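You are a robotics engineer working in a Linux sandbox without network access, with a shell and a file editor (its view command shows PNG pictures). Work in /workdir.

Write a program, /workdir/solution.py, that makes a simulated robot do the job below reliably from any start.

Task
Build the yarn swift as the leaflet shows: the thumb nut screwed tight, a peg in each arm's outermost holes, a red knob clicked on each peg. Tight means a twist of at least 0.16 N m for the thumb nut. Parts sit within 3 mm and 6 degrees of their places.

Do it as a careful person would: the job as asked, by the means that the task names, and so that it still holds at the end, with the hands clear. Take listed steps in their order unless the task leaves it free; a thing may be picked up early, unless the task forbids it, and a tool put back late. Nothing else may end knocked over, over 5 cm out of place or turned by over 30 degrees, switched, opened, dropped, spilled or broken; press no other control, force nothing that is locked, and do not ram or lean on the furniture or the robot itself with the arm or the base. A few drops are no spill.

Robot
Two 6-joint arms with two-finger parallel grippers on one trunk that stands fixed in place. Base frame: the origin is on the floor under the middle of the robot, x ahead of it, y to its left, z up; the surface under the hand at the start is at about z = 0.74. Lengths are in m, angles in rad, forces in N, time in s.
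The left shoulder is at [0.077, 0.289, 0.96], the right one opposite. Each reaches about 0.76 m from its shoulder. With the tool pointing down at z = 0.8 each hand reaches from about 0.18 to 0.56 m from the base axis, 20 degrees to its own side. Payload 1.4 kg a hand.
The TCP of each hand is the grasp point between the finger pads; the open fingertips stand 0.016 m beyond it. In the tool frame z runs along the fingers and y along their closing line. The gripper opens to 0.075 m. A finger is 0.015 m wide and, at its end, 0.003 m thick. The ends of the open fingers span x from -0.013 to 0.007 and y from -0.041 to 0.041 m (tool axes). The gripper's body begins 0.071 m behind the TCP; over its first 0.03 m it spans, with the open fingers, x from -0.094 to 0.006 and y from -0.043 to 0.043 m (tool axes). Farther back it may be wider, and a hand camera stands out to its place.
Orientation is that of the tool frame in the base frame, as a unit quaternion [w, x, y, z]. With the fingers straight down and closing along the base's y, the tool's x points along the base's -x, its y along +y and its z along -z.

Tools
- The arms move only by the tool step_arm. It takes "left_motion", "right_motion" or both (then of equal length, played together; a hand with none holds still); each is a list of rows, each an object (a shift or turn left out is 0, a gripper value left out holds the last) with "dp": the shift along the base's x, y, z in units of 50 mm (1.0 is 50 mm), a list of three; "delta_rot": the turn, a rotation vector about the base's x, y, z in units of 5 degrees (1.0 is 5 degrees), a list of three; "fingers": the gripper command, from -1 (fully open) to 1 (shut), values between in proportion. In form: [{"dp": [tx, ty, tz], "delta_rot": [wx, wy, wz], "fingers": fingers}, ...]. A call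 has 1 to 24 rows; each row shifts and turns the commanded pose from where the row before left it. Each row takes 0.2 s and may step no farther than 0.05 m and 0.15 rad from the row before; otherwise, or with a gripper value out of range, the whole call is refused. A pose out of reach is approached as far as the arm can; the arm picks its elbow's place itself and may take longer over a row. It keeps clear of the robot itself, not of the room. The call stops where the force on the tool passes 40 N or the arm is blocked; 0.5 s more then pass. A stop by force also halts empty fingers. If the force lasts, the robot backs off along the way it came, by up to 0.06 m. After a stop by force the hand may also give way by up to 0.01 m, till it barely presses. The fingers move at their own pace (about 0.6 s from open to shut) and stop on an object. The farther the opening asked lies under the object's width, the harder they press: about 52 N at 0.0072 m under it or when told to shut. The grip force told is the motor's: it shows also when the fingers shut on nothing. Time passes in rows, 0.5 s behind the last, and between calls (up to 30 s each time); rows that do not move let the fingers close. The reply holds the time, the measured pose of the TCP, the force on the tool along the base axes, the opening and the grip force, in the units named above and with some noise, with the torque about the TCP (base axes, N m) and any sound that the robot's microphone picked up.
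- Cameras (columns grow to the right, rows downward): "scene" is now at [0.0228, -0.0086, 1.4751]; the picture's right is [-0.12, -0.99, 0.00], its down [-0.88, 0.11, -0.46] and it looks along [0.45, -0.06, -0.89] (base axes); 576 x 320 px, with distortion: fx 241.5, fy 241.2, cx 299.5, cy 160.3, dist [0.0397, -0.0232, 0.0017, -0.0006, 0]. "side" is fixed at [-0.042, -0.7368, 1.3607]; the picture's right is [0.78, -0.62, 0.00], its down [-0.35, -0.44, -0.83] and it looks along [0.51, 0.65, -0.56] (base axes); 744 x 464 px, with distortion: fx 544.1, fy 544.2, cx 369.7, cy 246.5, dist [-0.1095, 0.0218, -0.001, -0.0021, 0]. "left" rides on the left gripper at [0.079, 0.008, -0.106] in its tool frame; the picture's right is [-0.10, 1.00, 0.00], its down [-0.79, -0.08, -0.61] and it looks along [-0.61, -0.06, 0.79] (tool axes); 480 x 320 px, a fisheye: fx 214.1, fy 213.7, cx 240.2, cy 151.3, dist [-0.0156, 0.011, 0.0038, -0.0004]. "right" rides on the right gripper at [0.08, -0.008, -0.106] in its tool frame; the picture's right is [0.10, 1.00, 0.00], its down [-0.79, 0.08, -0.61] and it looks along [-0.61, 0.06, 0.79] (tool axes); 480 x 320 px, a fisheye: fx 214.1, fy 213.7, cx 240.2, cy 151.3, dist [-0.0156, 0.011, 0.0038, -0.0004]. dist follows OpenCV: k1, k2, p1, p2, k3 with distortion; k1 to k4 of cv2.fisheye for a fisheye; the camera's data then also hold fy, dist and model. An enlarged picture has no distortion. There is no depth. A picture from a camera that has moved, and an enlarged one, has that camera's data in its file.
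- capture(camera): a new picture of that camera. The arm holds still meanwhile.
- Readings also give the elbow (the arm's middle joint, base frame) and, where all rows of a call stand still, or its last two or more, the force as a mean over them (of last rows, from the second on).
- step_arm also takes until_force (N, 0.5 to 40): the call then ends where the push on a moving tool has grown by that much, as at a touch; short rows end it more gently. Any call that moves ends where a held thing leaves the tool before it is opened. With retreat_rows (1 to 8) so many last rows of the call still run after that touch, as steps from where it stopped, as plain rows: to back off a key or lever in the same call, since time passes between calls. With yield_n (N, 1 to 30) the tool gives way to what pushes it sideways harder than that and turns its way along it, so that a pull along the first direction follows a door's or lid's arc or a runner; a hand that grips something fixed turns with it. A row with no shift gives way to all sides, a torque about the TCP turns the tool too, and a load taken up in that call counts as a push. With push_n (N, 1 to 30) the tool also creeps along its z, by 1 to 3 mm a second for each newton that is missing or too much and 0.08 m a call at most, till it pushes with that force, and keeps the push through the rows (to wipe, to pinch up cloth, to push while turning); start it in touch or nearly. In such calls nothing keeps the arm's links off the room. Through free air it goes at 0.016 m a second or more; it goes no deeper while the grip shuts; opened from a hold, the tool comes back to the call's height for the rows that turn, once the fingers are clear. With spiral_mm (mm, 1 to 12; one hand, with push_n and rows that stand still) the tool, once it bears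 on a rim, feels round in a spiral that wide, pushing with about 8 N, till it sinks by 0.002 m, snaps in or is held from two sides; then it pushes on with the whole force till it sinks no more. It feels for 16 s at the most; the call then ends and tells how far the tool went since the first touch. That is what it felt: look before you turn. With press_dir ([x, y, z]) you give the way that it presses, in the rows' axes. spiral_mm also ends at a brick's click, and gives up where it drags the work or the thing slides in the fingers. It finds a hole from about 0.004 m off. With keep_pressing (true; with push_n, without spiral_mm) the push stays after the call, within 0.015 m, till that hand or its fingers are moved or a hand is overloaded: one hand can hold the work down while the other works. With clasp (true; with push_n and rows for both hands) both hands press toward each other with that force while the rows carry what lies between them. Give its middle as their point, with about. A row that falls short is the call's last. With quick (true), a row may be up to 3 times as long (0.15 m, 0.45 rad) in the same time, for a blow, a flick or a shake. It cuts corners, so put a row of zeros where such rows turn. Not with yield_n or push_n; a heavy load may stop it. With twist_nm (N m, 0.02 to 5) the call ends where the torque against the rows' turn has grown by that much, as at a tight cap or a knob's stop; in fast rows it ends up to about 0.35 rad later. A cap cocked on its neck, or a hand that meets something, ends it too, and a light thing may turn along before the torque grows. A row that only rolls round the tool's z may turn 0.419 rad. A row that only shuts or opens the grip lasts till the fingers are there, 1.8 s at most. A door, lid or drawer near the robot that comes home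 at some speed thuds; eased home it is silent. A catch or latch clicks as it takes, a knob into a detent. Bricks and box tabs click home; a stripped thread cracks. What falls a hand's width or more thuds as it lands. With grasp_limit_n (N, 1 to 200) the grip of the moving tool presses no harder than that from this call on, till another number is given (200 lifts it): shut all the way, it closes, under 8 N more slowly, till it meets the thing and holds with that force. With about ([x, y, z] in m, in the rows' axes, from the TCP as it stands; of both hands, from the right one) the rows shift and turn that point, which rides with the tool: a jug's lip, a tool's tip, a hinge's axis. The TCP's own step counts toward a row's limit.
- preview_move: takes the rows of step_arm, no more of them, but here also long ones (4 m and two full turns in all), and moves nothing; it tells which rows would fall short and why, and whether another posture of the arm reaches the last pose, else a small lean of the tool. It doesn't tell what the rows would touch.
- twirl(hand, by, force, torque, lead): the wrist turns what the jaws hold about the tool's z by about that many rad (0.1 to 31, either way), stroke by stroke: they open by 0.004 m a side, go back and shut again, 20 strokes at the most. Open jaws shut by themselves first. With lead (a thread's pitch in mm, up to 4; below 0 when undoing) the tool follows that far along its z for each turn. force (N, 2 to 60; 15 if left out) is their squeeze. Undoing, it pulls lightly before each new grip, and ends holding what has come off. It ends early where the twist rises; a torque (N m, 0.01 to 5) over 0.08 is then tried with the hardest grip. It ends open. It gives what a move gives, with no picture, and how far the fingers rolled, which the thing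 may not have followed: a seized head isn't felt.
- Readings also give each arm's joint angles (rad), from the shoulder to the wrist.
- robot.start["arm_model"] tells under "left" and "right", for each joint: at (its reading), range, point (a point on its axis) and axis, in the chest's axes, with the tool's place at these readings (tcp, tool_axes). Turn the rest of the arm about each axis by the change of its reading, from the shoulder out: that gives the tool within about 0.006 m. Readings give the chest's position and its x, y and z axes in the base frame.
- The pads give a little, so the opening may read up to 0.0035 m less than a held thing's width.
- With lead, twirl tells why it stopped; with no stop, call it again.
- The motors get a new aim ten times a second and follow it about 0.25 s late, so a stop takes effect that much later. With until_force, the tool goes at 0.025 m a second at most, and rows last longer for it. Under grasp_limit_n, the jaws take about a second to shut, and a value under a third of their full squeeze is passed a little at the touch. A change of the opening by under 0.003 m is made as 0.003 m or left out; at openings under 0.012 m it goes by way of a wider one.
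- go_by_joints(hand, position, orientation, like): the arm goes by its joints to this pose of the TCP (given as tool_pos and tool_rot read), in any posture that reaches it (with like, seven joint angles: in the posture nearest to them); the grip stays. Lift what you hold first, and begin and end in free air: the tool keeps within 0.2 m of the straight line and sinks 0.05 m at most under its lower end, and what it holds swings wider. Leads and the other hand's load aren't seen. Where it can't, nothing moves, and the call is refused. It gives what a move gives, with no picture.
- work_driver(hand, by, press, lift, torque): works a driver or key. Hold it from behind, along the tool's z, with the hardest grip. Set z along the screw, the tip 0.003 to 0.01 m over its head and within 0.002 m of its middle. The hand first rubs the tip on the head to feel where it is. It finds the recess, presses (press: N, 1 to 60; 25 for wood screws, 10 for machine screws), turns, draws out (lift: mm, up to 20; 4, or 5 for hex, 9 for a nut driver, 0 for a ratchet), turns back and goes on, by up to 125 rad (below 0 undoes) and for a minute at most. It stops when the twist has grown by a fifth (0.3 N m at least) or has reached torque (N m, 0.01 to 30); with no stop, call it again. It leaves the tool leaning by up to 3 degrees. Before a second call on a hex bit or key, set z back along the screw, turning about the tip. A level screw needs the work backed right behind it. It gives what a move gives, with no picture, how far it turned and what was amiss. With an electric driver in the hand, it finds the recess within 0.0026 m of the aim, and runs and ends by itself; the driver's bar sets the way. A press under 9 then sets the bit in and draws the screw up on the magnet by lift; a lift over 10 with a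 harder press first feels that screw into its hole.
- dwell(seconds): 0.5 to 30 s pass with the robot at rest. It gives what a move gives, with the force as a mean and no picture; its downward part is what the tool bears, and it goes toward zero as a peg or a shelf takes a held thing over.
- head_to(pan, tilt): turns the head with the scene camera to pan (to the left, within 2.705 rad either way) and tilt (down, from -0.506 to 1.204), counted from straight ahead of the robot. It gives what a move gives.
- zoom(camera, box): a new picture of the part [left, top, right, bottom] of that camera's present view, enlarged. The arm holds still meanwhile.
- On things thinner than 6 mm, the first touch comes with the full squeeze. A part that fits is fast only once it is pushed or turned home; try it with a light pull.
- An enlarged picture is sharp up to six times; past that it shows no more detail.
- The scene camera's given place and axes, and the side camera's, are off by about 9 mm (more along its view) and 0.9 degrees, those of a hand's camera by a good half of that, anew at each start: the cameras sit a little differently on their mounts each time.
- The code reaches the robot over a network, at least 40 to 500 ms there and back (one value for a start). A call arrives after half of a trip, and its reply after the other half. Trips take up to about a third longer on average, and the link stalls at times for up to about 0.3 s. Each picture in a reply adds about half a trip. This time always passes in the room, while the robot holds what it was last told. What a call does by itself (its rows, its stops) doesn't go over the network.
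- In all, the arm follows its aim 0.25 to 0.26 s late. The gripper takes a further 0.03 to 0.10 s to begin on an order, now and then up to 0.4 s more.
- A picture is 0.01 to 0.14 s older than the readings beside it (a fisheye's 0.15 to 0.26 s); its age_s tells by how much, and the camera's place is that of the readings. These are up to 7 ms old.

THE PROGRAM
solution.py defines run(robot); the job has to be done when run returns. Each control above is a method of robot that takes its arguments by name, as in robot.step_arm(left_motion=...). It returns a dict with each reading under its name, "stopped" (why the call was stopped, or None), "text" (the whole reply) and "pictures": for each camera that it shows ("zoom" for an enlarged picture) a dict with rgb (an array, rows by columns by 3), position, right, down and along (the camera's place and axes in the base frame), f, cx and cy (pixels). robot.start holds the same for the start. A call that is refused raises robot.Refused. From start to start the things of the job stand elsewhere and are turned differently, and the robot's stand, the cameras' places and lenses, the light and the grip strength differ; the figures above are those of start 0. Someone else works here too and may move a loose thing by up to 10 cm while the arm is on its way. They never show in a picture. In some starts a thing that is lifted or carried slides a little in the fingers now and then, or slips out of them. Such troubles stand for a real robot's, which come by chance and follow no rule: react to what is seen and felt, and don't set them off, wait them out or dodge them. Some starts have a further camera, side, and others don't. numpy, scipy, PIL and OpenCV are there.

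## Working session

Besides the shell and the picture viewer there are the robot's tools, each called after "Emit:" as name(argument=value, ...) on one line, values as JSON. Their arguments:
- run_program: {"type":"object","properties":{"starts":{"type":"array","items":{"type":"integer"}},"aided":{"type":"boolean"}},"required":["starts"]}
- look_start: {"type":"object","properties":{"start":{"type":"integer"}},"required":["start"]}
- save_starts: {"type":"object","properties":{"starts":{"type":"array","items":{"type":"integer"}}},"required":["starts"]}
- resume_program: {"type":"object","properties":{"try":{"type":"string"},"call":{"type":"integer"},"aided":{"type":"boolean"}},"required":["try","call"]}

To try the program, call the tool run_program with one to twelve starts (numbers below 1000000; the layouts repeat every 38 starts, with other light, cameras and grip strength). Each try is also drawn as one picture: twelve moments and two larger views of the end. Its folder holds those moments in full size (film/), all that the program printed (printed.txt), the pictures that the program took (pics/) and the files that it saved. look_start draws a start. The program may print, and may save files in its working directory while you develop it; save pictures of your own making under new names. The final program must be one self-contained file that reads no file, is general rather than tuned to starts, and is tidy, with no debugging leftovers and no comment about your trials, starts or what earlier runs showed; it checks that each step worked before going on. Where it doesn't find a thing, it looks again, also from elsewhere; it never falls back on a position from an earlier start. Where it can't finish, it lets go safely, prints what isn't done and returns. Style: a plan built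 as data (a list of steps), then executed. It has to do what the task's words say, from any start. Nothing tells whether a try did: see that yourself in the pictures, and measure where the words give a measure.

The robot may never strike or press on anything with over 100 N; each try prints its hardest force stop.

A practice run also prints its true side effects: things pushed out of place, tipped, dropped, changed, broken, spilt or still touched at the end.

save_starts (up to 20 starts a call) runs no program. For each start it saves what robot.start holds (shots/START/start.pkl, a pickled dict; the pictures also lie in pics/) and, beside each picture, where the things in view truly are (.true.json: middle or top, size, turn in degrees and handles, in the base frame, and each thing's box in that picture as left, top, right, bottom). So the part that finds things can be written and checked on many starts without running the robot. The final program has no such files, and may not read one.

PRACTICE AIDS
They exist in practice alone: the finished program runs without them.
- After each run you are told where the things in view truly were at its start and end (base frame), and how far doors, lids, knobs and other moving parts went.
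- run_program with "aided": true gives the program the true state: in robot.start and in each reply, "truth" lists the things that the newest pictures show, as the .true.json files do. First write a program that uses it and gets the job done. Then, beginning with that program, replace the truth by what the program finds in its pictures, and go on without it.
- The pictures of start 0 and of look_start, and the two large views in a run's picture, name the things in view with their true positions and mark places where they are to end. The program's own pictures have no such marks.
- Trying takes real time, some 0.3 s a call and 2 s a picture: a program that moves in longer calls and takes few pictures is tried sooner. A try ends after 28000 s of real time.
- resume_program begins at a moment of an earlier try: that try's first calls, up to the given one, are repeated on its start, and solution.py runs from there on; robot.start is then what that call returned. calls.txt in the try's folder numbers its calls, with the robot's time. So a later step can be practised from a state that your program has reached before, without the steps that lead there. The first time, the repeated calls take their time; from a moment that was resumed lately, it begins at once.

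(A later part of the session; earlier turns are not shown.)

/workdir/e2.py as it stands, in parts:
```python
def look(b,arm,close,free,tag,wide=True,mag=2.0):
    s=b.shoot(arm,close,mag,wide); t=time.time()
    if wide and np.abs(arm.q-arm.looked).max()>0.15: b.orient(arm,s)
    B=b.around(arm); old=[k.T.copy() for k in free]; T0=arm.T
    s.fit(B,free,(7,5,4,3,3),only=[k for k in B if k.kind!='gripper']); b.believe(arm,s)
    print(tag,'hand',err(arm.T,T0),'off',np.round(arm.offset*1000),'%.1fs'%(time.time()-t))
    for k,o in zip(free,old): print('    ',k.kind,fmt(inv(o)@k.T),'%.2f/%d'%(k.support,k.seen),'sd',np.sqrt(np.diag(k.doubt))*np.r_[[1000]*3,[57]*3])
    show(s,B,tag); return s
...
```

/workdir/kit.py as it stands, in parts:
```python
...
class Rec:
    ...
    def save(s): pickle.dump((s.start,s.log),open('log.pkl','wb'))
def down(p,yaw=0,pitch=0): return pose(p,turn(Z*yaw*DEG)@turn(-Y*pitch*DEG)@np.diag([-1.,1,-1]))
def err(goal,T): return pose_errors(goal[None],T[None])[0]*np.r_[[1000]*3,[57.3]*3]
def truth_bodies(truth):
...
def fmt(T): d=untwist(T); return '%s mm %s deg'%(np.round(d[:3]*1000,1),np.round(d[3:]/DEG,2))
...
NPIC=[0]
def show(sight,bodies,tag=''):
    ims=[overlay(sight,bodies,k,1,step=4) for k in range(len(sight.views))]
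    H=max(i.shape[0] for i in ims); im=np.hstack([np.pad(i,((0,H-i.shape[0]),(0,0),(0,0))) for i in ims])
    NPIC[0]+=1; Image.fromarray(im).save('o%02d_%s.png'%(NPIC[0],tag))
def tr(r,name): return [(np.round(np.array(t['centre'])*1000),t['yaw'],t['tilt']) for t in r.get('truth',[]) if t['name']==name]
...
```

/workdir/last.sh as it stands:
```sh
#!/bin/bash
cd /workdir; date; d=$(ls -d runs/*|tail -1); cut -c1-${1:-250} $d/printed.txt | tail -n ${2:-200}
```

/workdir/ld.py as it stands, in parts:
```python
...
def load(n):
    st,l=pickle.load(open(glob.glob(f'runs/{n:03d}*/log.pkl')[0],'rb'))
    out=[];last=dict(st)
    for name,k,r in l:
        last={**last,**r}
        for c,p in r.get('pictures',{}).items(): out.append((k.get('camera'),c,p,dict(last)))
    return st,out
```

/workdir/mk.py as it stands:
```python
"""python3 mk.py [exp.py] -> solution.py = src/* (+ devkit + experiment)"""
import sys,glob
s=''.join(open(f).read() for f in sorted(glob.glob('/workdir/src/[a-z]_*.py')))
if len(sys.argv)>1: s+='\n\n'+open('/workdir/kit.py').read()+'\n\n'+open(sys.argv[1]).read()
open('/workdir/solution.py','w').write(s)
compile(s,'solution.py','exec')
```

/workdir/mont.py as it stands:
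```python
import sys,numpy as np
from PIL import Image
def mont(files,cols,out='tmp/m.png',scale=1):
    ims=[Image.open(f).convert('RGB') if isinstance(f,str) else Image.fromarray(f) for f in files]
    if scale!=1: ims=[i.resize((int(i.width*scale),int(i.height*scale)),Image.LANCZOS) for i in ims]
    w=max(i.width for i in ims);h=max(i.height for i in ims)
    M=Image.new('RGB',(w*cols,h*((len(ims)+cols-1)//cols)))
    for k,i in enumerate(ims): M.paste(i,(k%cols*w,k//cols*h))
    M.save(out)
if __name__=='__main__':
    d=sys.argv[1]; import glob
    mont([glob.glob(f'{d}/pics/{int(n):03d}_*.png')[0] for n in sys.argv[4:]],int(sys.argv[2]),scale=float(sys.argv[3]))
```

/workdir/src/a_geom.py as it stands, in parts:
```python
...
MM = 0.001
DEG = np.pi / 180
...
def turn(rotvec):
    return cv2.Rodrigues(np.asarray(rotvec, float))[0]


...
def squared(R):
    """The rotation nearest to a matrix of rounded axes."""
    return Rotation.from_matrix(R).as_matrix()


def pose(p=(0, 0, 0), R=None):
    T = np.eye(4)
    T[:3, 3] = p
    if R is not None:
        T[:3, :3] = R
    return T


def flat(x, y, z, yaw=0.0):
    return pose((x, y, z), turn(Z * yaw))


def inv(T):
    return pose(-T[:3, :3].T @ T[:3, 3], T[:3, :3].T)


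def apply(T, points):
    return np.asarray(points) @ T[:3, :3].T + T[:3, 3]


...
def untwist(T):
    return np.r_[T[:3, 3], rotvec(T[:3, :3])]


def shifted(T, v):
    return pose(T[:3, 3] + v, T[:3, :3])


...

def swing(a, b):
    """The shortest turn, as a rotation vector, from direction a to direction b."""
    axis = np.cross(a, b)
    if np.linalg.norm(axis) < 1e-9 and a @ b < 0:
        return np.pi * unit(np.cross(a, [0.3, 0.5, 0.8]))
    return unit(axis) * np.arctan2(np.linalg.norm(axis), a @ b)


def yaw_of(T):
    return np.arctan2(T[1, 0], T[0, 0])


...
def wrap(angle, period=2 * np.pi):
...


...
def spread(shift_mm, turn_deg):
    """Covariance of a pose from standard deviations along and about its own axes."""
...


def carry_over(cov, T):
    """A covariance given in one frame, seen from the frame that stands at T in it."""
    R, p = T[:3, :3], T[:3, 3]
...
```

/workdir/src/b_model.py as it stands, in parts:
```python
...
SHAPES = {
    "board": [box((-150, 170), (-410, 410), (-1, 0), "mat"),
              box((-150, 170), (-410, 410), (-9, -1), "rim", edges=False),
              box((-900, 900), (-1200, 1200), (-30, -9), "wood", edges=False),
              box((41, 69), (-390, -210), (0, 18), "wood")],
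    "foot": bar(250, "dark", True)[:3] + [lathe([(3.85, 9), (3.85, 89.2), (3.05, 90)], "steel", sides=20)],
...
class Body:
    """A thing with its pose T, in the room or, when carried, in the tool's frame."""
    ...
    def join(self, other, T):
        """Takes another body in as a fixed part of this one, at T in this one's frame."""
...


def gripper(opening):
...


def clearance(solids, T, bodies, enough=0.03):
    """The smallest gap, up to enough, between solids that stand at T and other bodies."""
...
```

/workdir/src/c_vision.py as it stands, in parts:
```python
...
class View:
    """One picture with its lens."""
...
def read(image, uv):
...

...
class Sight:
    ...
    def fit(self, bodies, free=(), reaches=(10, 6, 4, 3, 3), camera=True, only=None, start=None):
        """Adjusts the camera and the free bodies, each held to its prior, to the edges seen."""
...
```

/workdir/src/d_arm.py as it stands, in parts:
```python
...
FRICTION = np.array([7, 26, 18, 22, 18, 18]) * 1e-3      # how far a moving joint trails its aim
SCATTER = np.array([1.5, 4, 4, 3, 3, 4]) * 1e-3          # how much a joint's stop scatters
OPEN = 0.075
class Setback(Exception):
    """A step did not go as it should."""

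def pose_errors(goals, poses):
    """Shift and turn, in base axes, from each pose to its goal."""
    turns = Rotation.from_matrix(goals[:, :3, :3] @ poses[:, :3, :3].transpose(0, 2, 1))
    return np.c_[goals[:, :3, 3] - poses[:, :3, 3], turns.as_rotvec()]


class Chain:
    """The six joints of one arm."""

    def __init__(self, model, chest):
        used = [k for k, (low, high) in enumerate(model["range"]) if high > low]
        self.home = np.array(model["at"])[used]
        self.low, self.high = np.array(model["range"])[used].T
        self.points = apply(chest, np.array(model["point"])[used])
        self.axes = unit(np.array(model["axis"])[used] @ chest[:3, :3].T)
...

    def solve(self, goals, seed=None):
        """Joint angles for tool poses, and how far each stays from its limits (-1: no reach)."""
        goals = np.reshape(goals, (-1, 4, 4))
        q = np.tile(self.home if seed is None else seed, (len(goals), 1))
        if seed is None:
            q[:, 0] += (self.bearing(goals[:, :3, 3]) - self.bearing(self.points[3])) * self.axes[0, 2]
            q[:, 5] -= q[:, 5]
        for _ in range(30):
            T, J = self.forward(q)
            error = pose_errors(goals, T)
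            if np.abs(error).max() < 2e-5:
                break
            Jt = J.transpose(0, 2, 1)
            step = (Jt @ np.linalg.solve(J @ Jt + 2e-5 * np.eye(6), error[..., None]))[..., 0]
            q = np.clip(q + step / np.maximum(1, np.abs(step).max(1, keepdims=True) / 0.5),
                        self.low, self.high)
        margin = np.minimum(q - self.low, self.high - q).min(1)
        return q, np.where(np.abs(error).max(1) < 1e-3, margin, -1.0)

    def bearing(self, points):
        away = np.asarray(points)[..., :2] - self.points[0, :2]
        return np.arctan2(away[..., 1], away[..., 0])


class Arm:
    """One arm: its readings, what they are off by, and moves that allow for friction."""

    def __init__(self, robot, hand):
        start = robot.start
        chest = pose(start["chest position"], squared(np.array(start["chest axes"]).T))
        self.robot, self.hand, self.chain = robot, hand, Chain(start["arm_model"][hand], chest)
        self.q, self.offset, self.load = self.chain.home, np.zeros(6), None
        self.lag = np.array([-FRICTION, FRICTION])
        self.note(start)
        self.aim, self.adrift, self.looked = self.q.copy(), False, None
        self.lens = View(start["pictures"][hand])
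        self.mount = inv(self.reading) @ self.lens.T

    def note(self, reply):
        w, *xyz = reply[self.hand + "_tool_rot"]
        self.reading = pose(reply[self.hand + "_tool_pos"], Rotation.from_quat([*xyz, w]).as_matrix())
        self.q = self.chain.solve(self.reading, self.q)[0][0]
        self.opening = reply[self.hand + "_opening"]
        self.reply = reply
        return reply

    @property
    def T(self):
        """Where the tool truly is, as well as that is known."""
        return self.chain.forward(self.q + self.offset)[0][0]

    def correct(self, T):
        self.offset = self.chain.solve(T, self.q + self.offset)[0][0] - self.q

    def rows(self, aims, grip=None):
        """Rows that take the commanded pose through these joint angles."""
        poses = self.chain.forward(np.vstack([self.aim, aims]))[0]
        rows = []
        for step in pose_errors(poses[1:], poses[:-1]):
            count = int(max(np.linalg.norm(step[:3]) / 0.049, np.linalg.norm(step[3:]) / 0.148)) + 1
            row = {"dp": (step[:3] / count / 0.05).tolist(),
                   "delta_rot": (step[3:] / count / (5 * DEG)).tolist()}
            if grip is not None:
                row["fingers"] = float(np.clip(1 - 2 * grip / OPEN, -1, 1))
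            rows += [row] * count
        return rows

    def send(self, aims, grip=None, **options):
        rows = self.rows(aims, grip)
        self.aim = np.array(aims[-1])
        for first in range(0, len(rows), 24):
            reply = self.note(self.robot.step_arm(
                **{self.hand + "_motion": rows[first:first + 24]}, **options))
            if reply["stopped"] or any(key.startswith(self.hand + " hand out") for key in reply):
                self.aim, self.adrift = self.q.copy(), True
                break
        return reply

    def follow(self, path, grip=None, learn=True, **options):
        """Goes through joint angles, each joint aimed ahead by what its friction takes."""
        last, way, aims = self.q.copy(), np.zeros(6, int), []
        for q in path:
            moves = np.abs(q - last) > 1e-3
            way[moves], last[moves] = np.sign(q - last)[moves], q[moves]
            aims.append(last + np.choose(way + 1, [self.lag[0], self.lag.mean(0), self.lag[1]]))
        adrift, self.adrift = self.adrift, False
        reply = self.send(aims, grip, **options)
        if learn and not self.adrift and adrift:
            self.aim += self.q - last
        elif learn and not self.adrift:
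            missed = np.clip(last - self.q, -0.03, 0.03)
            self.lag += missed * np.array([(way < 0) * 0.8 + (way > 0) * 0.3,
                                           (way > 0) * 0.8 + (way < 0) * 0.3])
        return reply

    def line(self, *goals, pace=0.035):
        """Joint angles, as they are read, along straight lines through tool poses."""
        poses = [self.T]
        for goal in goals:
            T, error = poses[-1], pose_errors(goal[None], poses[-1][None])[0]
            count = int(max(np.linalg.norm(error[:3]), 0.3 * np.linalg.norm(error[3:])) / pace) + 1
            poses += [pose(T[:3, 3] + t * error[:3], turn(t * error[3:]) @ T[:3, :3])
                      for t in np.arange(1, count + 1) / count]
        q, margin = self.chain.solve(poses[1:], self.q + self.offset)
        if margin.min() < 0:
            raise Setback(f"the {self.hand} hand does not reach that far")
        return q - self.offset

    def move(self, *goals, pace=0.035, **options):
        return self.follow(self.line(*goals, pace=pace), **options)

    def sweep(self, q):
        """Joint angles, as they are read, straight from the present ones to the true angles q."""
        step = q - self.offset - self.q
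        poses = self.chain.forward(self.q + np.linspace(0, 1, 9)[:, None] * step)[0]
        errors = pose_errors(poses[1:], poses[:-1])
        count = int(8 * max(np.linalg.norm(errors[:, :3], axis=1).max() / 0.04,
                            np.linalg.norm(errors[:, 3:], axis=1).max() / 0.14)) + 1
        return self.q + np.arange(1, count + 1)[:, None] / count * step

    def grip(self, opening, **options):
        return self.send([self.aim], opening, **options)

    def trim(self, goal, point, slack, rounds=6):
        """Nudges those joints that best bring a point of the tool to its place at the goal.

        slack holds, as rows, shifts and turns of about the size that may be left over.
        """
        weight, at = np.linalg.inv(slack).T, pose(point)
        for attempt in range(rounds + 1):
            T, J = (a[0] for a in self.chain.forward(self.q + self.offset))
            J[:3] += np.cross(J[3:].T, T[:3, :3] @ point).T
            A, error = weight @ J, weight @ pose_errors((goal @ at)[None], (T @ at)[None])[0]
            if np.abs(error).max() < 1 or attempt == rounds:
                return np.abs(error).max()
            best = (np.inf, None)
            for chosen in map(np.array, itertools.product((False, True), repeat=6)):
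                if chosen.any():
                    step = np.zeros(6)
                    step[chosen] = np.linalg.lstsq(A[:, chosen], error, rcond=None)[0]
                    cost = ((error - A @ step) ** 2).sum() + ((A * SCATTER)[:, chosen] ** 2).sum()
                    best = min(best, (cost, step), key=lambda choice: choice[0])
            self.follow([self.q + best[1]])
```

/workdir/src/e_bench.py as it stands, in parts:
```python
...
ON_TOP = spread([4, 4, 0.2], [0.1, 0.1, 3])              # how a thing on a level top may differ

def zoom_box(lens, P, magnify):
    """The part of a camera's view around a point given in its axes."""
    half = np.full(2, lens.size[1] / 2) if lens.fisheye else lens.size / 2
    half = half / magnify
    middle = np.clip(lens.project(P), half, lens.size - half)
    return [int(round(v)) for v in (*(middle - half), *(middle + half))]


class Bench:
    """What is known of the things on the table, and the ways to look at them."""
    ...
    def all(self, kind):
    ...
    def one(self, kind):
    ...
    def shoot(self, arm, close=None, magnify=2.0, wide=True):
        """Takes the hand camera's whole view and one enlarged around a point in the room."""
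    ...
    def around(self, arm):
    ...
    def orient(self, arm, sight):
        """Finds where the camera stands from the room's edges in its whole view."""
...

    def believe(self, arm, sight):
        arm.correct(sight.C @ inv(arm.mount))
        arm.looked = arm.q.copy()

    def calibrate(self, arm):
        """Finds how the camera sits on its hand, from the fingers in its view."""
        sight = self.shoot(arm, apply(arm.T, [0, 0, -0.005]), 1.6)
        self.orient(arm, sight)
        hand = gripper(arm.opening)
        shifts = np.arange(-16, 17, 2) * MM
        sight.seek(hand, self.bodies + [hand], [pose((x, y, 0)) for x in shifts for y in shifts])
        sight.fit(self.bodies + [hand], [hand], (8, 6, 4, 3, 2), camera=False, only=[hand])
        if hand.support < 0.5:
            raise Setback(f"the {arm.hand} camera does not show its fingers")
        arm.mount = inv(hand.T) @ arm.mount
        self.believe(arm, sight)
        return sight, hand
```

```bash
cd /workdir; ./last.sh 400
```

```text
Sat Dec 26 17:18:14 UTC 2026
['board', 'foot', 'cross foot', 'spacer', 'washer', 'lower arm', 'upper arm', 'peg', 'peg', 'peg', 'peg', 'nut', 'knob', 'knob', 'knob', 'knob']
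right [0.8 8.4 3. ] mm [ 0.12  0.36 -0.13] deg 0.5221843003412969 [ 26.   6. -19.  19.  48. -14.]
0 0.26 {'stopped': None, 'text': 'every row is in reach', 'every row is in reach': '', 'pictures': {}}
0 0.24 {'stopped': None, 'text': 'every row is in reach', 'every row is in reach': '', 'pictures': {}}
90 0.22 {'stopped': None, 'text': "right hand would fall short: row 2 (row 2: the arm would meet the robot's body; short by 0.014 m and 0.0 rad; no clear posture reaches the last pose from here; it does with the tool turned by [-0.192, 0.192, 0.0] rad about the base axes)", 'right hand would fall short': "row 2 (row 2: the arm would meet the robot's body; short by 0.014 m and 0.0 rad; no clear pos
90 0.2 {'stopped': None, 'text': "right hand would fall short: row 2 (row 2: the arm would meet the robot's body; short by 0.046 m and 0.0 rad; no clear posture reaches the last pose from here; it does with the tool turned by [0.0, 0.524, 0.0] rad about the base axes)", 'right hand would fall short': "row 2 (row 2: the arm would meet the robot's body; short by 0.046 m and 0.0 rad; no clear posture
90 0.18 {'stopped': None, 'text': "right hand would fall short: row 2 (row 2: the arm would meet the robot's body; short by 0.065 m and 0.0 rad; no clear posture reaches the last pose from here)", 'right hand would fall short': "row 2 (row 2: the arm would meet the robot's body; short by 0.065 m and 0.0 rad; no clear posture reaches the last pose from here)", 'pictures': {}}
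110 0.18 {'stopped': None, 'text': "right hand would fall short: row 2 (row 2: the arm would meet the robot's body; short by 0.082 m and 0.0 rad; no clear posture reaches the last pose from here)", 'right hand would fall short': "row 2 (row 2: the arm would meet the robot's body; short by 0.082 m and 0.0 rad; no clear posture reaches the last pose from here)", 'pictures': {}}
left [ 7.   4.1 -7.9] mm [ 0.34 -0.03 -0.25] deg 0.6783625730994152 [ 19.  35. -57.  56.  38. -84.]
hover hand [-4.9  -7.42  1.34 -0.27 -0.48 -0.05] off [ 33.   7. -15.  34.  32. -71.] 0.3s
     cross foot [ 0.2  0.4 -0. ] mm [ 0.  -0.  -0.1] deg 0.27/349 sd [0.73 0.38 0.2  0.1  0.1  0.28]
trim 0.8894349044605565 [-0.2  -1.78 -0.48 -0.24  1.07 -0.31]
grip 0.0295 54.5 [3.8, 0.8, 0.8]
lifted 0.0295
aim hand [11.39  3.51 -0.87  0.48  0.22  0.07] off [ 15.  49. -85.  69.  38. -88.] 0.3s
     cross foot [ 1.3 -0.2 -2.9] mm [ 0.03 -3.98  0.24] deg 0.81/313 sd [0.15 0.2  0.19 0.68 0.21 0.06]
     foot [ 0.4  0.3 -0.1] mm [ 0.04 -0.01  0.1 ] deg 0.92/212 sd [0.56 0.3  0.19 0.1  0.1  0.09]
  err [-1.11 -9.35 -7.67 -4.19  0.12  0.01] -> [-0.13  0.26  0.51 -0.91 -0.14  0.01] 0.9 2
aim hand [-0.92  1.2  -0.83  0.17  0.08 -0.21] off [ 14.  48. -79.  68.  40. -92.] 0.2s
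     cross foot [-0.1  0.  -0. ] mm [ 0.01  0.38 -0.03] deg 0.82/305 sd [0.15 0.2  0.22 0.69 0.38 0.06]
     foot [ 0.   0.5 -0.1] mm [ 0.04 -0.01 -0.22] deg 0.92/227 sd [0.58 0.26 0.19 0.1  0.1  0.09]
  err [ 1.27 -0.73  1.3  -0.8  -0.53  0.03] -> [ 0.9  -0.51  1.41 -0.8  -0.53 -0.38] 0.9 1
aim hand [-0.26  0.13  0.15 -0.04 -0.08  0.01] off [ 14.  45. -75.  65.  40. -92.] 0.1s
     cross foot [0.1 0.  0.1] mm [ 0.02 -0.34  0.03] deg 0.83/314 sd [0.14 0.2  0.19 0.68 0.2  0.06]
     foot [-0.2 -0.1 -0.1] mm [ 0.03 -0.02 -0.19] deg 0.91/219 sd [0.65 0.25 0.19 0.1  0.1  0.09]
  err [ 0.96 -0.55  1.07 -1.01 -0.27 -0.61] -> [ 0.47 -0.53  0.58 -1.01 -0.27 -0.87] 1.0 3
entered? part rel seat [-0.2  2.  76.4] mm [ 1.34 -0.4   0.9 ] deg [-3.6, 1.8, 0.7] None []
in hand [-0.03 -0.67  0.66  0.01 -0.2  -0.02] off [ 16.  42. -73.  63.  42. -90.] 0.2s
     cross foot [-0.1 -0.  -0.1] mm [ 0.02  0.4  -0.03] deg 0.84/305 sd [0.15 0.2  0.22 0.69 0.37 0.06]
     foot [-1.5 -0.3 -0.1] mm [ 1.4  -0.71  0.14] deg 0.89/216 sd [0.84 0.27 0.46 0.54 0.49 0.1 ]
seen part rel seat [ 1.5 -0.9 77. ] mm [1.94 1.24 0.7 ] deg [-3.6, 1.8, 0.7] None []
30 part rel seat [ 0.9  0.3 28.9] mm [0.5  0.05 0.12] deg [-0.9, -0.6, 1.2] None []
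low hand [-0.76  1.27  1.1   0.04 -0.06  0.46] off [ 15.  34. -62.  60.  43. -83.] 0.3s
     cross foot [ 0.2 -0.  -0.2] mm [ 0.01 -0.64  0.06] deg 0.78/260 sd [0.82 0.2  0.21 0.69 0.29 0.06]
     foot [-1.6 -0.3  0. ] mm [-1.29  0.88  0.31] deg 0.75/419 sd [0.59 0.34 0.37 0.25 0.21 0.13]
seen part rel seat [ 1.1  0.2 29.8] mm [-0.38 -1.95  0.34] deg [-0.9, -0.6, 1.2] None []
12 part rel seat [ 1.6 -0.5 11.4] mm [0.05 0.14 0.21] deg [-6.3, 1.9, -0.2] None []
-4 part rel seat [-0.2  0.4 -0.8] mm [ 0.14  0.1  -0.16] deg [0.5, 0.7, 3.3] None []
seated hand [ 0.54  0.29  0.51 -0.01 -0.24  0.01] off [ 14.  30. -59.  56.  45. -84.] 0.2s
     cross foot [-1.2  0.  -0.2] mm [ 0.   -0.11  0.02] deg 0.77/211 sd [0.31 0.2  0.29 0.69 0.49 0.08]
     foot [-0.1  0.1 -0.2] mm [ 0.89 -0.19  0.06] deg 0.66/516 sd [0.6  0.48 0.36 0.23 0.18 0.17]
seen part rel seat [-0.9  0.1 -0.4] mm [ 0.15  0.72 -0.19] deg [0.5, 0.7, 3.3] None []
[(array([383.,  22., 758.]), -135.0, 180)] [(array([383.,  22., 794.]), -45.0, 0)]
```

```bash
cd /workdir; d=runs/014_start15; python3 -c "
from mont import mont; import glob
f=sorted(glob.glob('$d/o*.png')); mont([f[i] for i in (0,1,2,3,7,8)],2)"
```

```text
(no output)
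```

View /workdir/tmp/m.png

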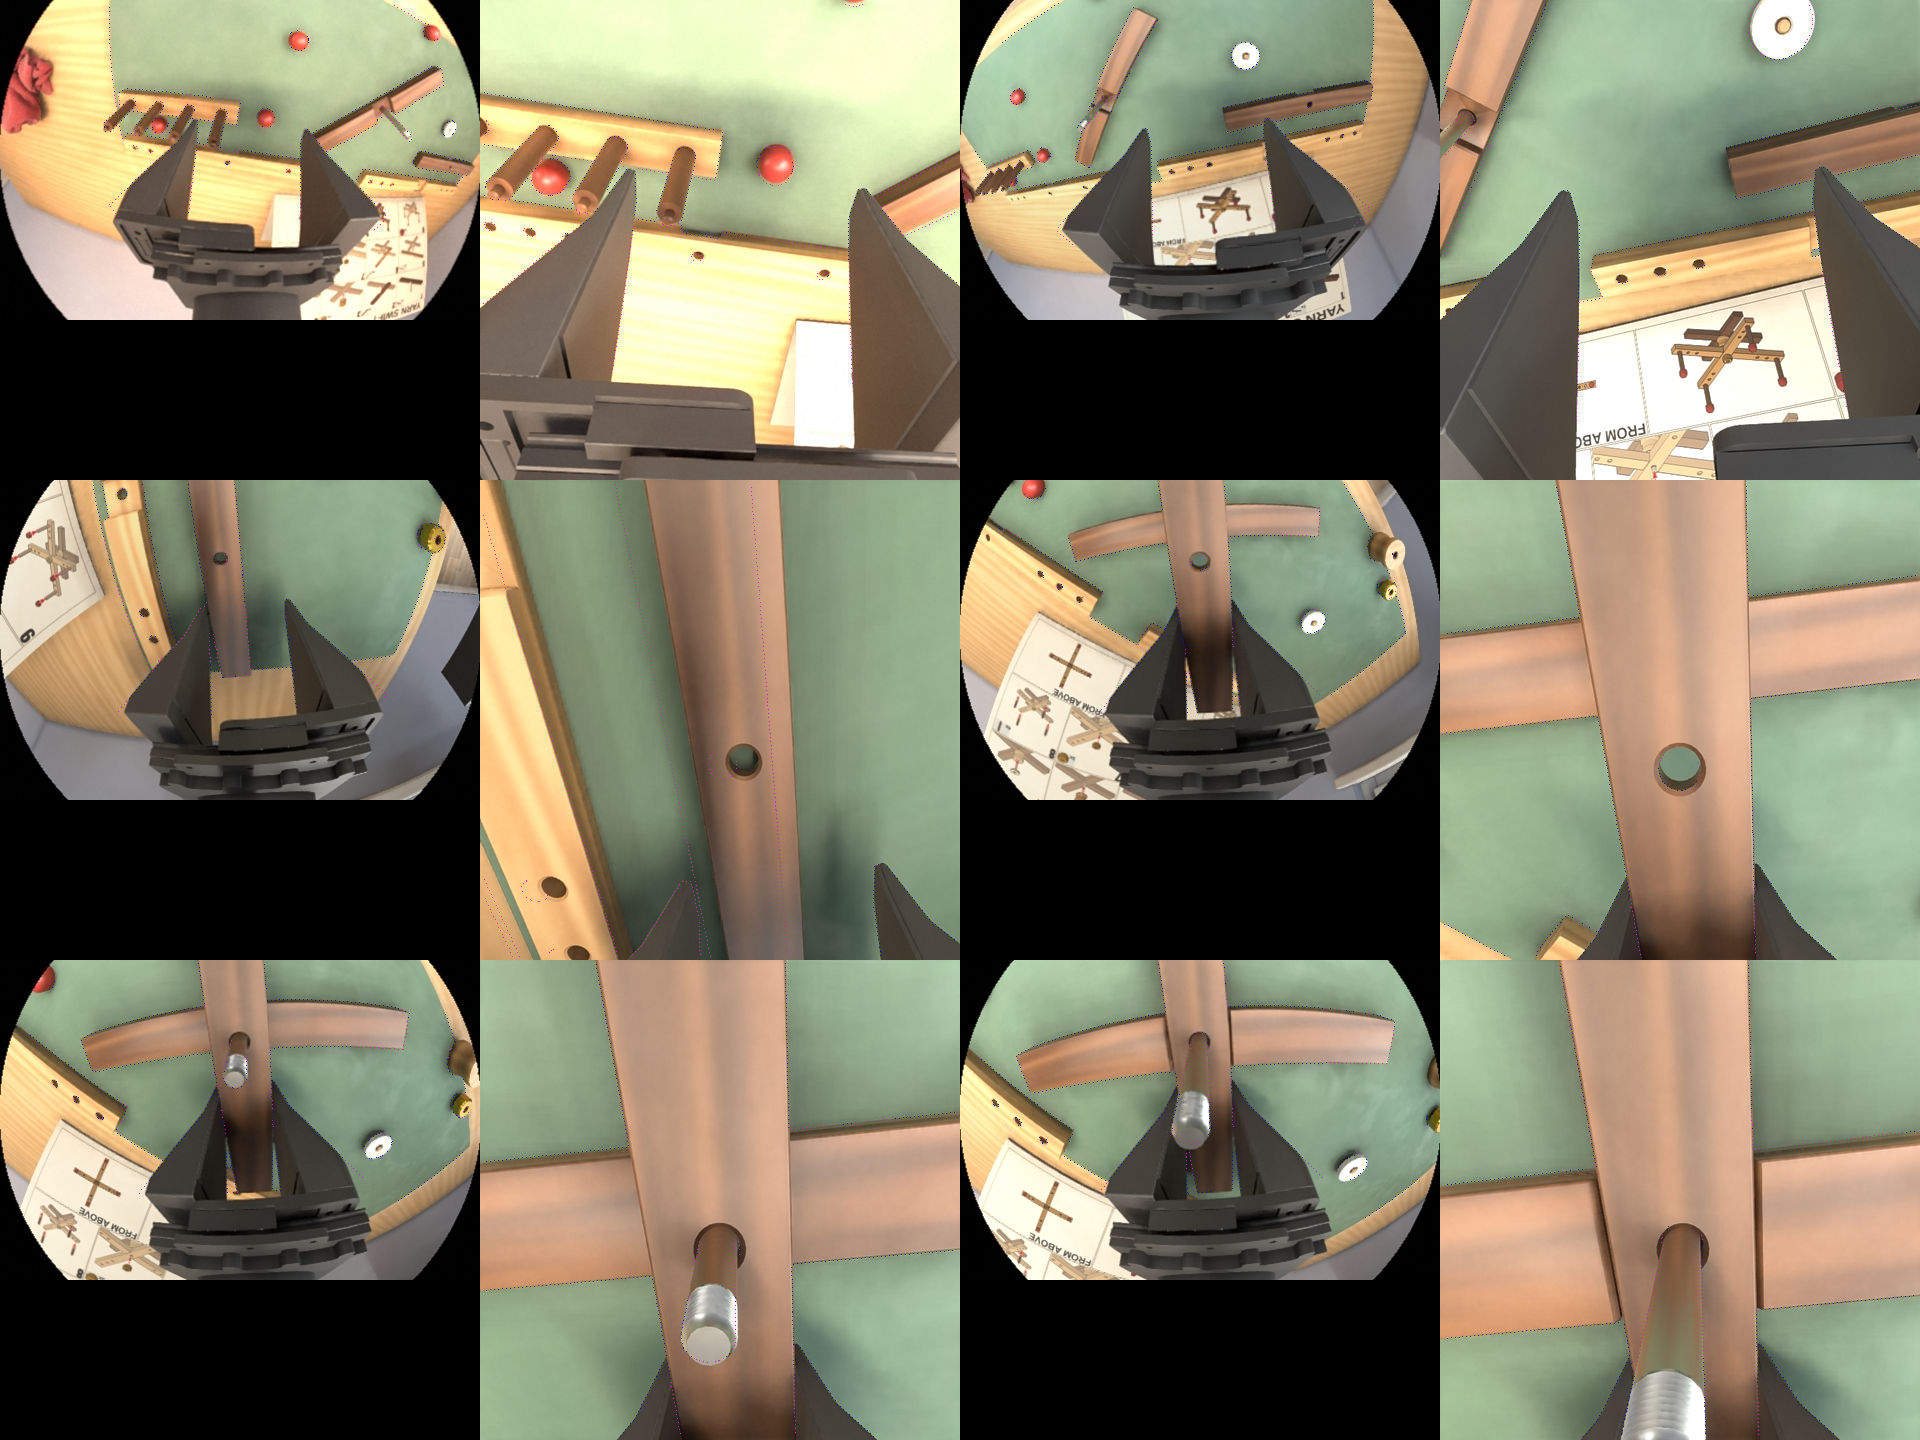

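```bash
cd /workdir
python3 - <<'EOF'
s=open('/workdir/src/d_arm.py').read()
a=s.index("    def solve(self, goals, seed=None):"); b=s.index("    def bearing")
s=s[:a]+'''    def solve(self, goals, seed=None, offset=0.0):
        """Readings for tool poses, and how far each stays from its limits (-1: no reach)."""
        goals = np.reshape(goals, (-1, 4, 4))
        q = np.tile(self.home if seed is None else seed, (len(goals), 1))
        if seed is None:
            q[:, 0] += (self.bearing(goals[:, :3, 3]) - self.bearing(self.points[3])) * self.axes[0, 2]
            q[:, 5] = 0
        for _ in range(25):
            T, J = self.forward(q + offset)
            error = pose_errors(goals, T)
            if np.abs(error).max() < 2e-5:
                break
            Jt = J.transpose(0, 2, 1)
            step = (Jt @ np.linalg.solve(J @ Jt + 2e-5 * np.eye(6), error[..., None]))[..., 0]
            q = np.clip(q + step / np.maximum(1, np.abs(step).max(1, keepdims=True) / 0.5),
                        self.low, self.high)
        margin = np.minimum(q - self.low, self.high - q).min(1)
        return q, np.where(np.abs(error).max(1) < 1e-3, margin, -1.0)

'''+s[b:]
a=s.index("class Arm:")
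s=s[:a]+'''class Arm:
    """One arm: its readings, what they are off by, and moves that allow for friction.

    Joint angles are always those that are read; poses are always true ones.
    """

    def __init__(self, robot, hand):
        start = robot.start
        chest = pose(start["chest position"], squared(np.array(start["chest axes"]).T))
        self.robot, self.hand, self.chain = robot, hand, Chain(start["arm_model"][hand], chest)
        self.q, self.load, self.lag = self.chain.home, None, np.array([-FRICTION, FRICTION])
        self.error = np.zeros(12)
        self.doubt = np.diag(np.r_[0.02, 0.02, 0.03, [0.05] * 3, 0.012, 0.012, 0.004, [0.01] * 3] ** 2)
        self.note(start)
        self.aim, self.adrift, self.looked = self.q.copy(), False, None
        self.lens = View(start["pictures"][hand])
        self.mount = inv(self.reading) @ self.lens.T

    def note(self, reply):
        w, *xyz = reply[self.hand + "_tool_rot"]
        self.reading = pose(reply[self.hand + "_tool_pos"], Rotation.from_quat([*xyz, w]).as_matrix())
        self.q = self.chain.solve(self.reading, self.q)[0][0]
        self.opening, self.force = reply[self.hand + "_opening"], reply[self.hand + "_force"]
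        self.reply = reply
        return reply

    def forward(self, q):
        T, J = self.chain.forward(q + self.error[:6])
        return nudged(T, self.error[6:]), J

    def solve(self, goals, seed=None):
        return self.chain.solve(nudged(np.reshape(goals, (-1, 4, 4)), -self.error[6:]), seed,
                                self.error[:6])

    @property
    def T(self):
        return self.forward(self.q)[0][0]

    def correct(self, T):
        """Shares what the tool is seen to be off by between the joints and a local remainder."""
        moved = 0 if self.looked is None else min(1.0, np.abs(self.q - self.looked).max())
        self.doubt[6:, 6:] += spread(0.5 + 2 * moved, 0.1 + 0.4 * moved)
        poses, J = self.forward(self.q)
        H = np.c_[J[0], np.eye(6)]
        gain = self.doubt @ H.T @ np.linalg.inv(H @ self.doubt @ H.T)
        self.doubt -= gain @ H @ self.doubt
        for _ in range(2):
            self.error += gain @ pose_errors(T[None], self.T[None])[0]
        self.looked = self.q.copy()

    def rows(self, aims, grip=None):
        """Rows that take the commanded pose through these joint angles."""
        poses = self.chain.forward(np.vstack([self.aim, aims]))[0]
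        rows = []
        for step in pose_errors(poses[1:], poses[:-1]):
            count = int(max(np.linalg.norm(step[:3]) / 0.049, np.linalg.norm(step[3:]) / 0.148)) + 1
            row = {"dp": (step[:3] / count / 0.05).tolist(),
                   "delta_rot": (step[3:] / count / (5 * DEG)).tolist()}
            if grip is not None:
                row["fingers"] = float(np.clip(1 - 2 * grip / OPEN, -1, 1))
            rows += [row] * count
        return rows

    def send(self, aims, grip=None, **options):
        rows = self.rows(aims, grip)
        self.aim = np.array(aims[-1])
        for first in range(0, len(rows), 24):
            reply = self.note(self.robot.step_arm(
                **{self.hand + "_motion": rows[first:first + 24]}, **options))
            if reply["stopped"] or any(key.startswith(self.hand + " hand out") for key in reply):
                self.aim, self.adrift = self.q.copy(), True
                break
        return reply

    def follow(self, path, grip=None, free=True, **options):
        """Goes through joint angles, each joint aimed ahead by what its friction takes.

        After a move in free air, what is left over goes into the next moves' allowance.
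        """
        last, way, aims = self.q.copy(), np.zeros(6, int), []
        for q in path:
            moves = np.abs(q - last) > 1e-3
            way[moves], last[moves] = np.sign(q - last)[moves], q[moves]
            aims.append(last + np.choose(way + 1, [self.lag[0], self.lag.mean(0), self.lag[1]]))
        adrift, self.adrift = self.adrift, False
        reply = self.send(aims + aims[-1:] * 2, grip, **options)
        if free and not self.adrift:
            if adrift:
                self.aim += self.q - last
            else:
                share = np.array([(way < 0) * 0.7 + (way > 0) * 0.3, (way > 0) * 0.7 + (way < 0) * 0.3])
                self.lag += share * np.clip(last - self.q, -0.03, 0.03)
        self.adrift |= adrift and not free
        return reply

    def line(self, *goals, pace=0.03):
        """Joint angles along straight lines through tool poses."""
        poses = [self.T]
        for goal in goals:
            T, error = poses[-1], pose_errors(goal[None], poses[-1][None])[0]
            count = int(max(np.linalg.norm(error[:3]), 0.3 * np.linalg.norm(error[3:])) / pace) + 1
            poses += [nudged(T, error * t / count) for t in range(1, count + 1)]
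        q, margin = self.solve(poses[1:], self.q)
        if margin.min() < 0:
            raise Setback(f"the {self.hand} hand does not reach that far")
        return q

    def sweep(self, *corners):
        """Joint angles, a row's length apart, along straight lines through the corners."""
        path = [self.q]
        for corner in corners:
            q = path[-1]
            poses = self.chain.forward(q + np.linspace(0, 1, 9)[:, None] * (corner - q))[0]
            steps = pose_errors(poses[1:], poses[:-1])
            count = int(8 * max(np.linalg.norm(steps[:, :3], axis=1).max() / 0.04,
                                np.linalg.norm(steps[:, 3:], axis=1).max() / 0.14)) + 1
            path += [q + (corner - q) * t / count for t in range(1, count + 1)]
        return np.array(path[1:])

    def move(self, *goals, pace=0.03, **options):
        return self.follow(self.line(*goals, pace=pace), **options)

    def grip(self, opening, **options):
        return self.send([self.aim], opening, **options)

    def trim(self, goal, point, slack, rounds=6):
        """Nudges those joints that best bring a point of the tool to its place at the goal.

        slack holds, as rows, shifts and turns of about the size that may be left over.
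        Gives what is left over in those units.
        """
        weight, at = np.linalg.inv(slack).T, pose(point)
        for attempt in range(rounds + 1):
            T, J = (a[0] for a in self.forward(self.q))
            J[:3] += np.cross(J[3:].T, T[:3, :3] @ point).T
            A, error = weight @ J, weight @ pose_errors((goal @ at)[None], (T @ at)[None])[0]
            if np.abs(error).max() < 1 or attempt == rounds:
                return np.abs(error).max()
            choices = []
            for chosen in map(np.array, itertools.product((False, True), repeat=6)):
                if chosen.any():
                    step = np.zeros(6)
                    step[chosen] = np.linalg.lstsq(A[:, chosen], error, rcond=None)[0]
                    choices.append((((error - A @ step) ** 2).sum() + 0.5 * np.abs(step / 0.05).sum()
                                    + ((A * SCATTER)[:, chosen] ** 2).sum(), step))
            self.follow([self.q + min(choices, key=lambda choice: choice[0])[1]])
'''
a=s.index("def pose_errors"); b=s.index("class Chain")
pe=s[a:b]; s=s[:a]+s[b:]
open('/workdir/src/d_arm.py','w').write(s)
g=open('/workdir/src/a_geom.py').read()
g=g.replace("def swing(a, b):",pe+'''def nudged(poses, error):
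    """Poses shifted and turned, each about its own origin, by a six-vector in base axes."""
    poses = np.array(poses)
    poses[..., :3, 3] += error[:3]
    poses[..., :3, :3] = turn(error[3:]) @ poses[..., :3, :3]
    return poses


def swing(a, b):''')
open('/workdir/src/a_geom.py','w').write(g)

s=open('/workdir/src/e_bench.py').read()
a=s.index("    def believe"); b=s.index("    def calibrate")
s=s[:a]+'''    def look(self, arm, close=None, free=(), wide=True, magnify=2.0):
        """Fits the hand's pose and that of the free bodies to new pictures of its camera."""
        sight = self.shoot(arm, close, magnify, wide)
        if wide and np.abs(arm.q - arm.looked).max() > 0.15:
            self.orient(arm, sight)
        bodies = self.around(arm)
        if arm.load in free:
            arm.load.cov = carry_over(IN_HAND, arm.load.T)
        sight.fit(bodies, free, (7, 5, 4, 3, 3), only=[b for b in bodies if b.kind != "gripper"])
        arm.correct(sight.C @ inv(arm.mount))
        return sight

'''+s[b:]
s=s.replace("        self.believe(arm, sight)\n","        arm.correct(sight.C @ inv(arm.mount))\n")
s=s.replace("\n\n\ndef zoom_box","\nIN_HAND = spread([2, 0.5, 2], [0.7, 3, 0.7])             # and one between the fingers\n\n\ndef zoom_box")
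open('/workdir/src/e_bench.py','w').write(s)
EOF
cat > src/f_hands.py <<'EOF'


# --------------------------------------------------------------------------- choosing grasps

PADS = np.array([-1, 0, 9]) * MM                          # the middle of the pads, in the tool's axes
DOWN = np.diag([-1.0, 1.0, -1.0])
RAISE = np.array([0, -1, 0, 1, 0, 0])                     # lifts the tool and leaves its lean
PARK = {"left": (0.26, 0.42, 1.0), "right": (0.26, -0.42, 1.0)}
# kind: width between the fingers, height of the fingertips over the part's underside
GRIPS = {"cross foot": (0.030, 0.003), "lower arm": (0.030, 0.003), "upper arm": (0.030, 0.003),
         "spacer": (0.040, 0.003), "washer": (0.034, -0.003), "nut": (0.027, 0.004),
         "peg": (0.014, 0.045), "knob": (0.024, 0.0025)}
BARS = ("cross foot", "lower arm", "upper arm")


def grasp(kind, yaw, pitch, along=0.0):
    """The tool's pose in a part's frame; a pitch above zero leans the wrist back."""
    height = GRIPS[kind][1] + 0.007 * (np.cos(pitch) + abs(np.sin(pitch)))
    return (flat(0, 0, height, yaw) @ pose(X * along, turn(-Y * pitch) @ DOWN) @ pose(-PADS))


def strain(arm, poses):
    """How awkward each tool pose is for an arm; inf where it is out of reach."""
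    q, margin = arm.solve(poses)
    room = np.minimum(q - arm.chain.low, arm.chain.high - q)
    cost = 0.1 * q[:, 5] ** 2 + (0.05 / np.maximum(room, 0.01)).sum(1) + 0.3 / np.maximum(room[:, 2], 0.01)
    return np.where((margin > 0.06) & (room[:, 2] > 0.15), cost, np.inf)


class Hands(Bench):
    """Getting about without touching anything."""

    def hand_solids(self, opening, load=None):
        solids = gripper(opening).solids + SHAPES["camera"]
        return solids + ([s.moved(load.T) for s in load.solids] if load else [])

    def obstacles(self, *but):
        return [b for b in self.bodies if b not in but] + [Body("platform", pose())]

    def travel(self, arm, goal, grip=None):
        """Goes to a tool pose by a way that is lifted just enough to clear everything."""
        q, margin = arm.solve(goal)
        if margin[0] < 0:
            raise Setback(f"the {arm.hand} hand does not reach that far")
        solids, things = self.hand_solids(max(arm.opening, grip or 0), arm.load), self.obstacles()
        ends = np.array([arm.q, q[0]])
        poses, J = arm.forward(ends)
        heights, rates = poses[:, 2, 3], J[:, 2] @ RAISE
        wanted = min(0.015, *(clearance(solids, T, things) - 0.001 for T in poses))
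        for level in np.arange(heights.min(), heights.max() + 0.16, 0.02):
            high = ends + np.outer(np.maximum(level - heights, 0) / rates, RAISE)
            way = arm.forward(high[0] + np.linspace(0, 1, 16)[:, None] * (high[1] - high[0]))[0]
            if all(clearance(solids, T, things, wanted) >= wanted for T in way):
                break
        corners = [c for c, end in zip(high, ends) if np.abs(c - end).max() > 1e-3] + [ends[1]]
        arm.follow(arm.sweep(*corners), grip)

    def park(self, arm):
        place = np.array(PARK[arm.hand])
        if np.linalg.norm(arm.T[:3, 3] - place) > 0.04:
            self.travel(arm, pose(place, turn(Z * arm.chain.bearing(place)) @ DOWN))
EOF
cat >> kit.py <<'EOF'
import io
class _P(pickle.Pickler):
    def persistent_id(s,o):
        if isinstance(o,Rec): return 'ROBOT'
        if isinstance(o,type) and globals().get(o.__name__) is o and o.__module__ not in ('builtins',) and not o.__module__.startswith(('numpy','scipy')): return o.__name__
def checkpoint(b,tag):
    n=BASE[0]+len(b.robot.log); f=open('state_%d.pkl'%n,'wb')
    for a in b.arms.values(): a.reply={k:v for k,v in a.reply.items() if k not in('pictures',)}
    _P(f).dump(b); print('== checkpoint',tag,'call',n)
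BASE=[0]
def restore(r,run,n):
    import glob
    class U(pickle.Unpickler):
        def persistent_load(s,i): return r if i=='ROBOT' else globals()[i]
    BASE[0]=n; return U(open(glob.glob('/workdir/runs/%03d_*/state_%d.pkl'%(run,n))[0],'rb')).load()
VERBOSE=[1]
_look=Bench.look
def _look2(b,arm,close=None,free=(),*a,**k):
    old=[x.T.copy() for x in free]; T0=arm.T; s=_look(b,arm,close,free,*a,**k); show(s,b.around(arm),'c%d'%(BASE[0]+len(b.robot.log)))
    if VERBOSE[0]: print(' o%d'%NPIC[0],'hand',np.round(err(arm.T,T0),1),*['| %s %s %.2f/%d'%(x.kind,np.round(untwist(inv(o)@x.T)*np.r_[[1000]*3,[57.3]*3],1),x.support,x.seen) for x,o in zip(free,old)])
    return s
Bench.look=_look2
def sounds(reply): return [l for l in reply['text'].split('\n') if not any(l.startswith(p) for p in('time_s','left_','right_','chest','head pan','left joints allow','right joints allow','truth'))]
def scene_truth(b):
    r=b.robot
    for a in b.arms.values(): a.follow(a.sweep(a.solve(down(PARK[a.hand],np.degrees(a.chain.bearing(PARK[a.hand]))))[0][0]))
    r.head_to(pan=-0.05,tilt=1.0); x=r.capture(camera='scene'); b.bodies=truth_bodies(x['truth'])
    for k in b.bodies: k.cov=ON_TOP
EOF
cat > x_common.py <<'EOF'
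def pick(b,arm,part,G,lift=.03):
    w=GRIPS[part.kind][0]
    b.travel(arm,shifted(part.T@G,Z*.05),w+.018)
    b.look(arm,part.p+Z*.01,[part])
    arm.move(shifted(part.T@G,Z*.004),pace=.015); n=len(b.robot.log); e=err(part.T@G,arm.T); arm.trim(part.T@G,np.zeros(3),np.diag([2*MM]*2+[1.5*MM]+[1.5*DEG]*3),4)
    print(' pick',part.kind,e,'->',err(part.T@G,arm.T),len(b.robot.log)-n)
    x=arm.grip(0); o=arm.opening
    b.bodies.remove(part); part.T=inv(arm.T)@part.T; part.carried=True; arm.load=part
    arm.move(shifted(arm.T,Z*lift),pace=.015); print(' grip',o,arm.opening,x[arm.hand+'_gripper_force'],sounds(arm.reply))
def mate(b,arm,base,seat,entry,zpt=0.0,depth=.006):
    part=arm.load; P=lambda h: shifted(base.T@seat,Z*h)@inv(part.T)
    b.travel(arm,P(entry+.02))
    for k in range(3):
        b.look(arm,apply(arm.T@part.T,[0,0,0]),[part,base])
        q=arm.solve(P(entry),arm.q)[0][0]; J=arm.forward(q)[1][0][:,1]; per=-1/J[2]
        goal=arm.forward(q-np.eye(6)[1]*per*.005)[0][0]
        slack=np.diag([.6*MM,.6*MM,0,DEG,DEG,DEG]); slack[2]=J*per*.0025
        pt=apply(part.T,[0,0,zpt]); e0=err(goal@pose(pt),arm.T@pose(pt)); n0=len(b.robot.log)
        w=arm.trim(goal,pt,slack); print('  err',e0,'->',err(goal@pose(pt),arm.T@pose(pt)),'%.1f'%w,len(b.robot.log)-n0)
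        if k and len(b.robot.log)==n0: break
    def st(tag): print(tag,'part rel seat',fmt(inv(base.T@seat)@arm.T@part.T),arm.force,sounds(arm.reply))
    h=(inv(base.T@seat)@arm.T@part.T)[2,3]-entry
    arm.follow([arm.q+np.eye(6)[1]*per*(h+depth)*t for t in (.33,.66,1)],free=False); st('entered?')
    return st,P
def release(b,arm,up=.04):
    part=arm.load; part.T=arm.T@part.T; part.carried=False; arm.load=None; part.cov=ON_TOP
    x=arm.grip(arm.opening+.012); arm.move(shifted(arm.T,Z*up)); print(' released',sounds(x),sounds(arm.reply)); return part
def best_yaw(b,arm,f,opening,but,load=None):
    ys=np.arange(-180,180,15)*DEG; Ts=np.array([f(y) for y in ys]); c=strain(arm,Ts)+strain(arm,nudged(Ts,np.r_[0,0,.06,0,0,0]))
    for i in np.argsort(c):
        if np.isfinite(c[i]) and clearance(b.hand_solids(opening),Ts[i],b.obstacles(*but))>.0015: return ys[i]
    raise Setback('no yaw')
def rel_yaw(base,yaw): return yaw-yaw_of(base.T)
EOF
cat x_common.py > e3.py; cat >> e3.py <<'EOF'
def bar_on(b,arm,kind,base,z,yaw,entry,zpt,along,toolyaw,pitch=0):
    p=b.one(kind)
    if abs(wrap(yaw_of(p.T)-toolyaw*DEG))>1.5: p.T=p.T@flat(0,0,0,np.pi)
    pick(b,arm,p,grasp(kind,0,pitch*DEG,along))
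    st,P=mate(b,arm,base,flat(0,0,z,yaw*DEG),entry,zpt)
    arm.move(P(.012),pace=.012,free=False); st('12'); arm.move(P(-.004),pace=.006,free=False); st('-4')
    return release(b,arm,.04 if z else .08)
def run(robot):
    r=Rec(robot); b=Hands(r); L,R=b.arms['left'],b.arms['right']
    try:
        scene_truth(b); foot=b.one('foot')
        for a,dy in((R,-.12),(L,.13)):
            b.travel(a,down(foot.p+[-0.04,dy,.15],0)); s,h=b.calibrate(a); print(a.hand,fmt(h.T),h.support,np.round(a.error*1000)); show(s,b.bodies+[h],'cal')
            if a is R: b.park(a)
        p=bar_on(b,L,'cross foot',foot,0,90,.081,.009,.03,90); foot.join(p,flat(0,0,0,90*DEG)); checkpoint(b,'cross')
        for kind,z in(('spacer',.018),('washer',.052)):
            p=b.one(kind); w=GRIPS[kind][0]
            y=best_yaw(b,L,lambda y:p.T@grasp(kind,y,0),w+.018,[p]); p.T=p.T@flat(0,0,0,y); pick(b,L,p,grasp(kind,0,0))
            st,P=mate(b,L,foot,flat(0,0,z,0),.09-z)
            L.move(P(-.002),pace=.01,free=False); st('down'); release(b,L,.06); foot.join(p,flat(0,0,z)); x=r.capture(camera='left'); print(tr(x,'swift spacer'),tr(x,'thrust washer'),tr(x,'swift foot')); checkpoint(b,kind)
        p=bar_on(b,L,'lower arm',foot,.058,0,.032,0,.03,-90); b.bodies.append(p); x=r.capture(camera='left'); print(tr(x,'swift arm')); b.park(L); checkpoint(b,'lower')
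        u=bar_on(b,R,'upper arm',p,0,90,.023,.009,.03,90); p.join(u,flat(0,0,0,90*DEG)); x=r.capture(camera='right'); print(tr(x,'swift arm')); b.park(R); checkpoint(b,'upper')
    finally: r.save()
EOF
python3 mk.py e3.py
```

```text
(no output)
```

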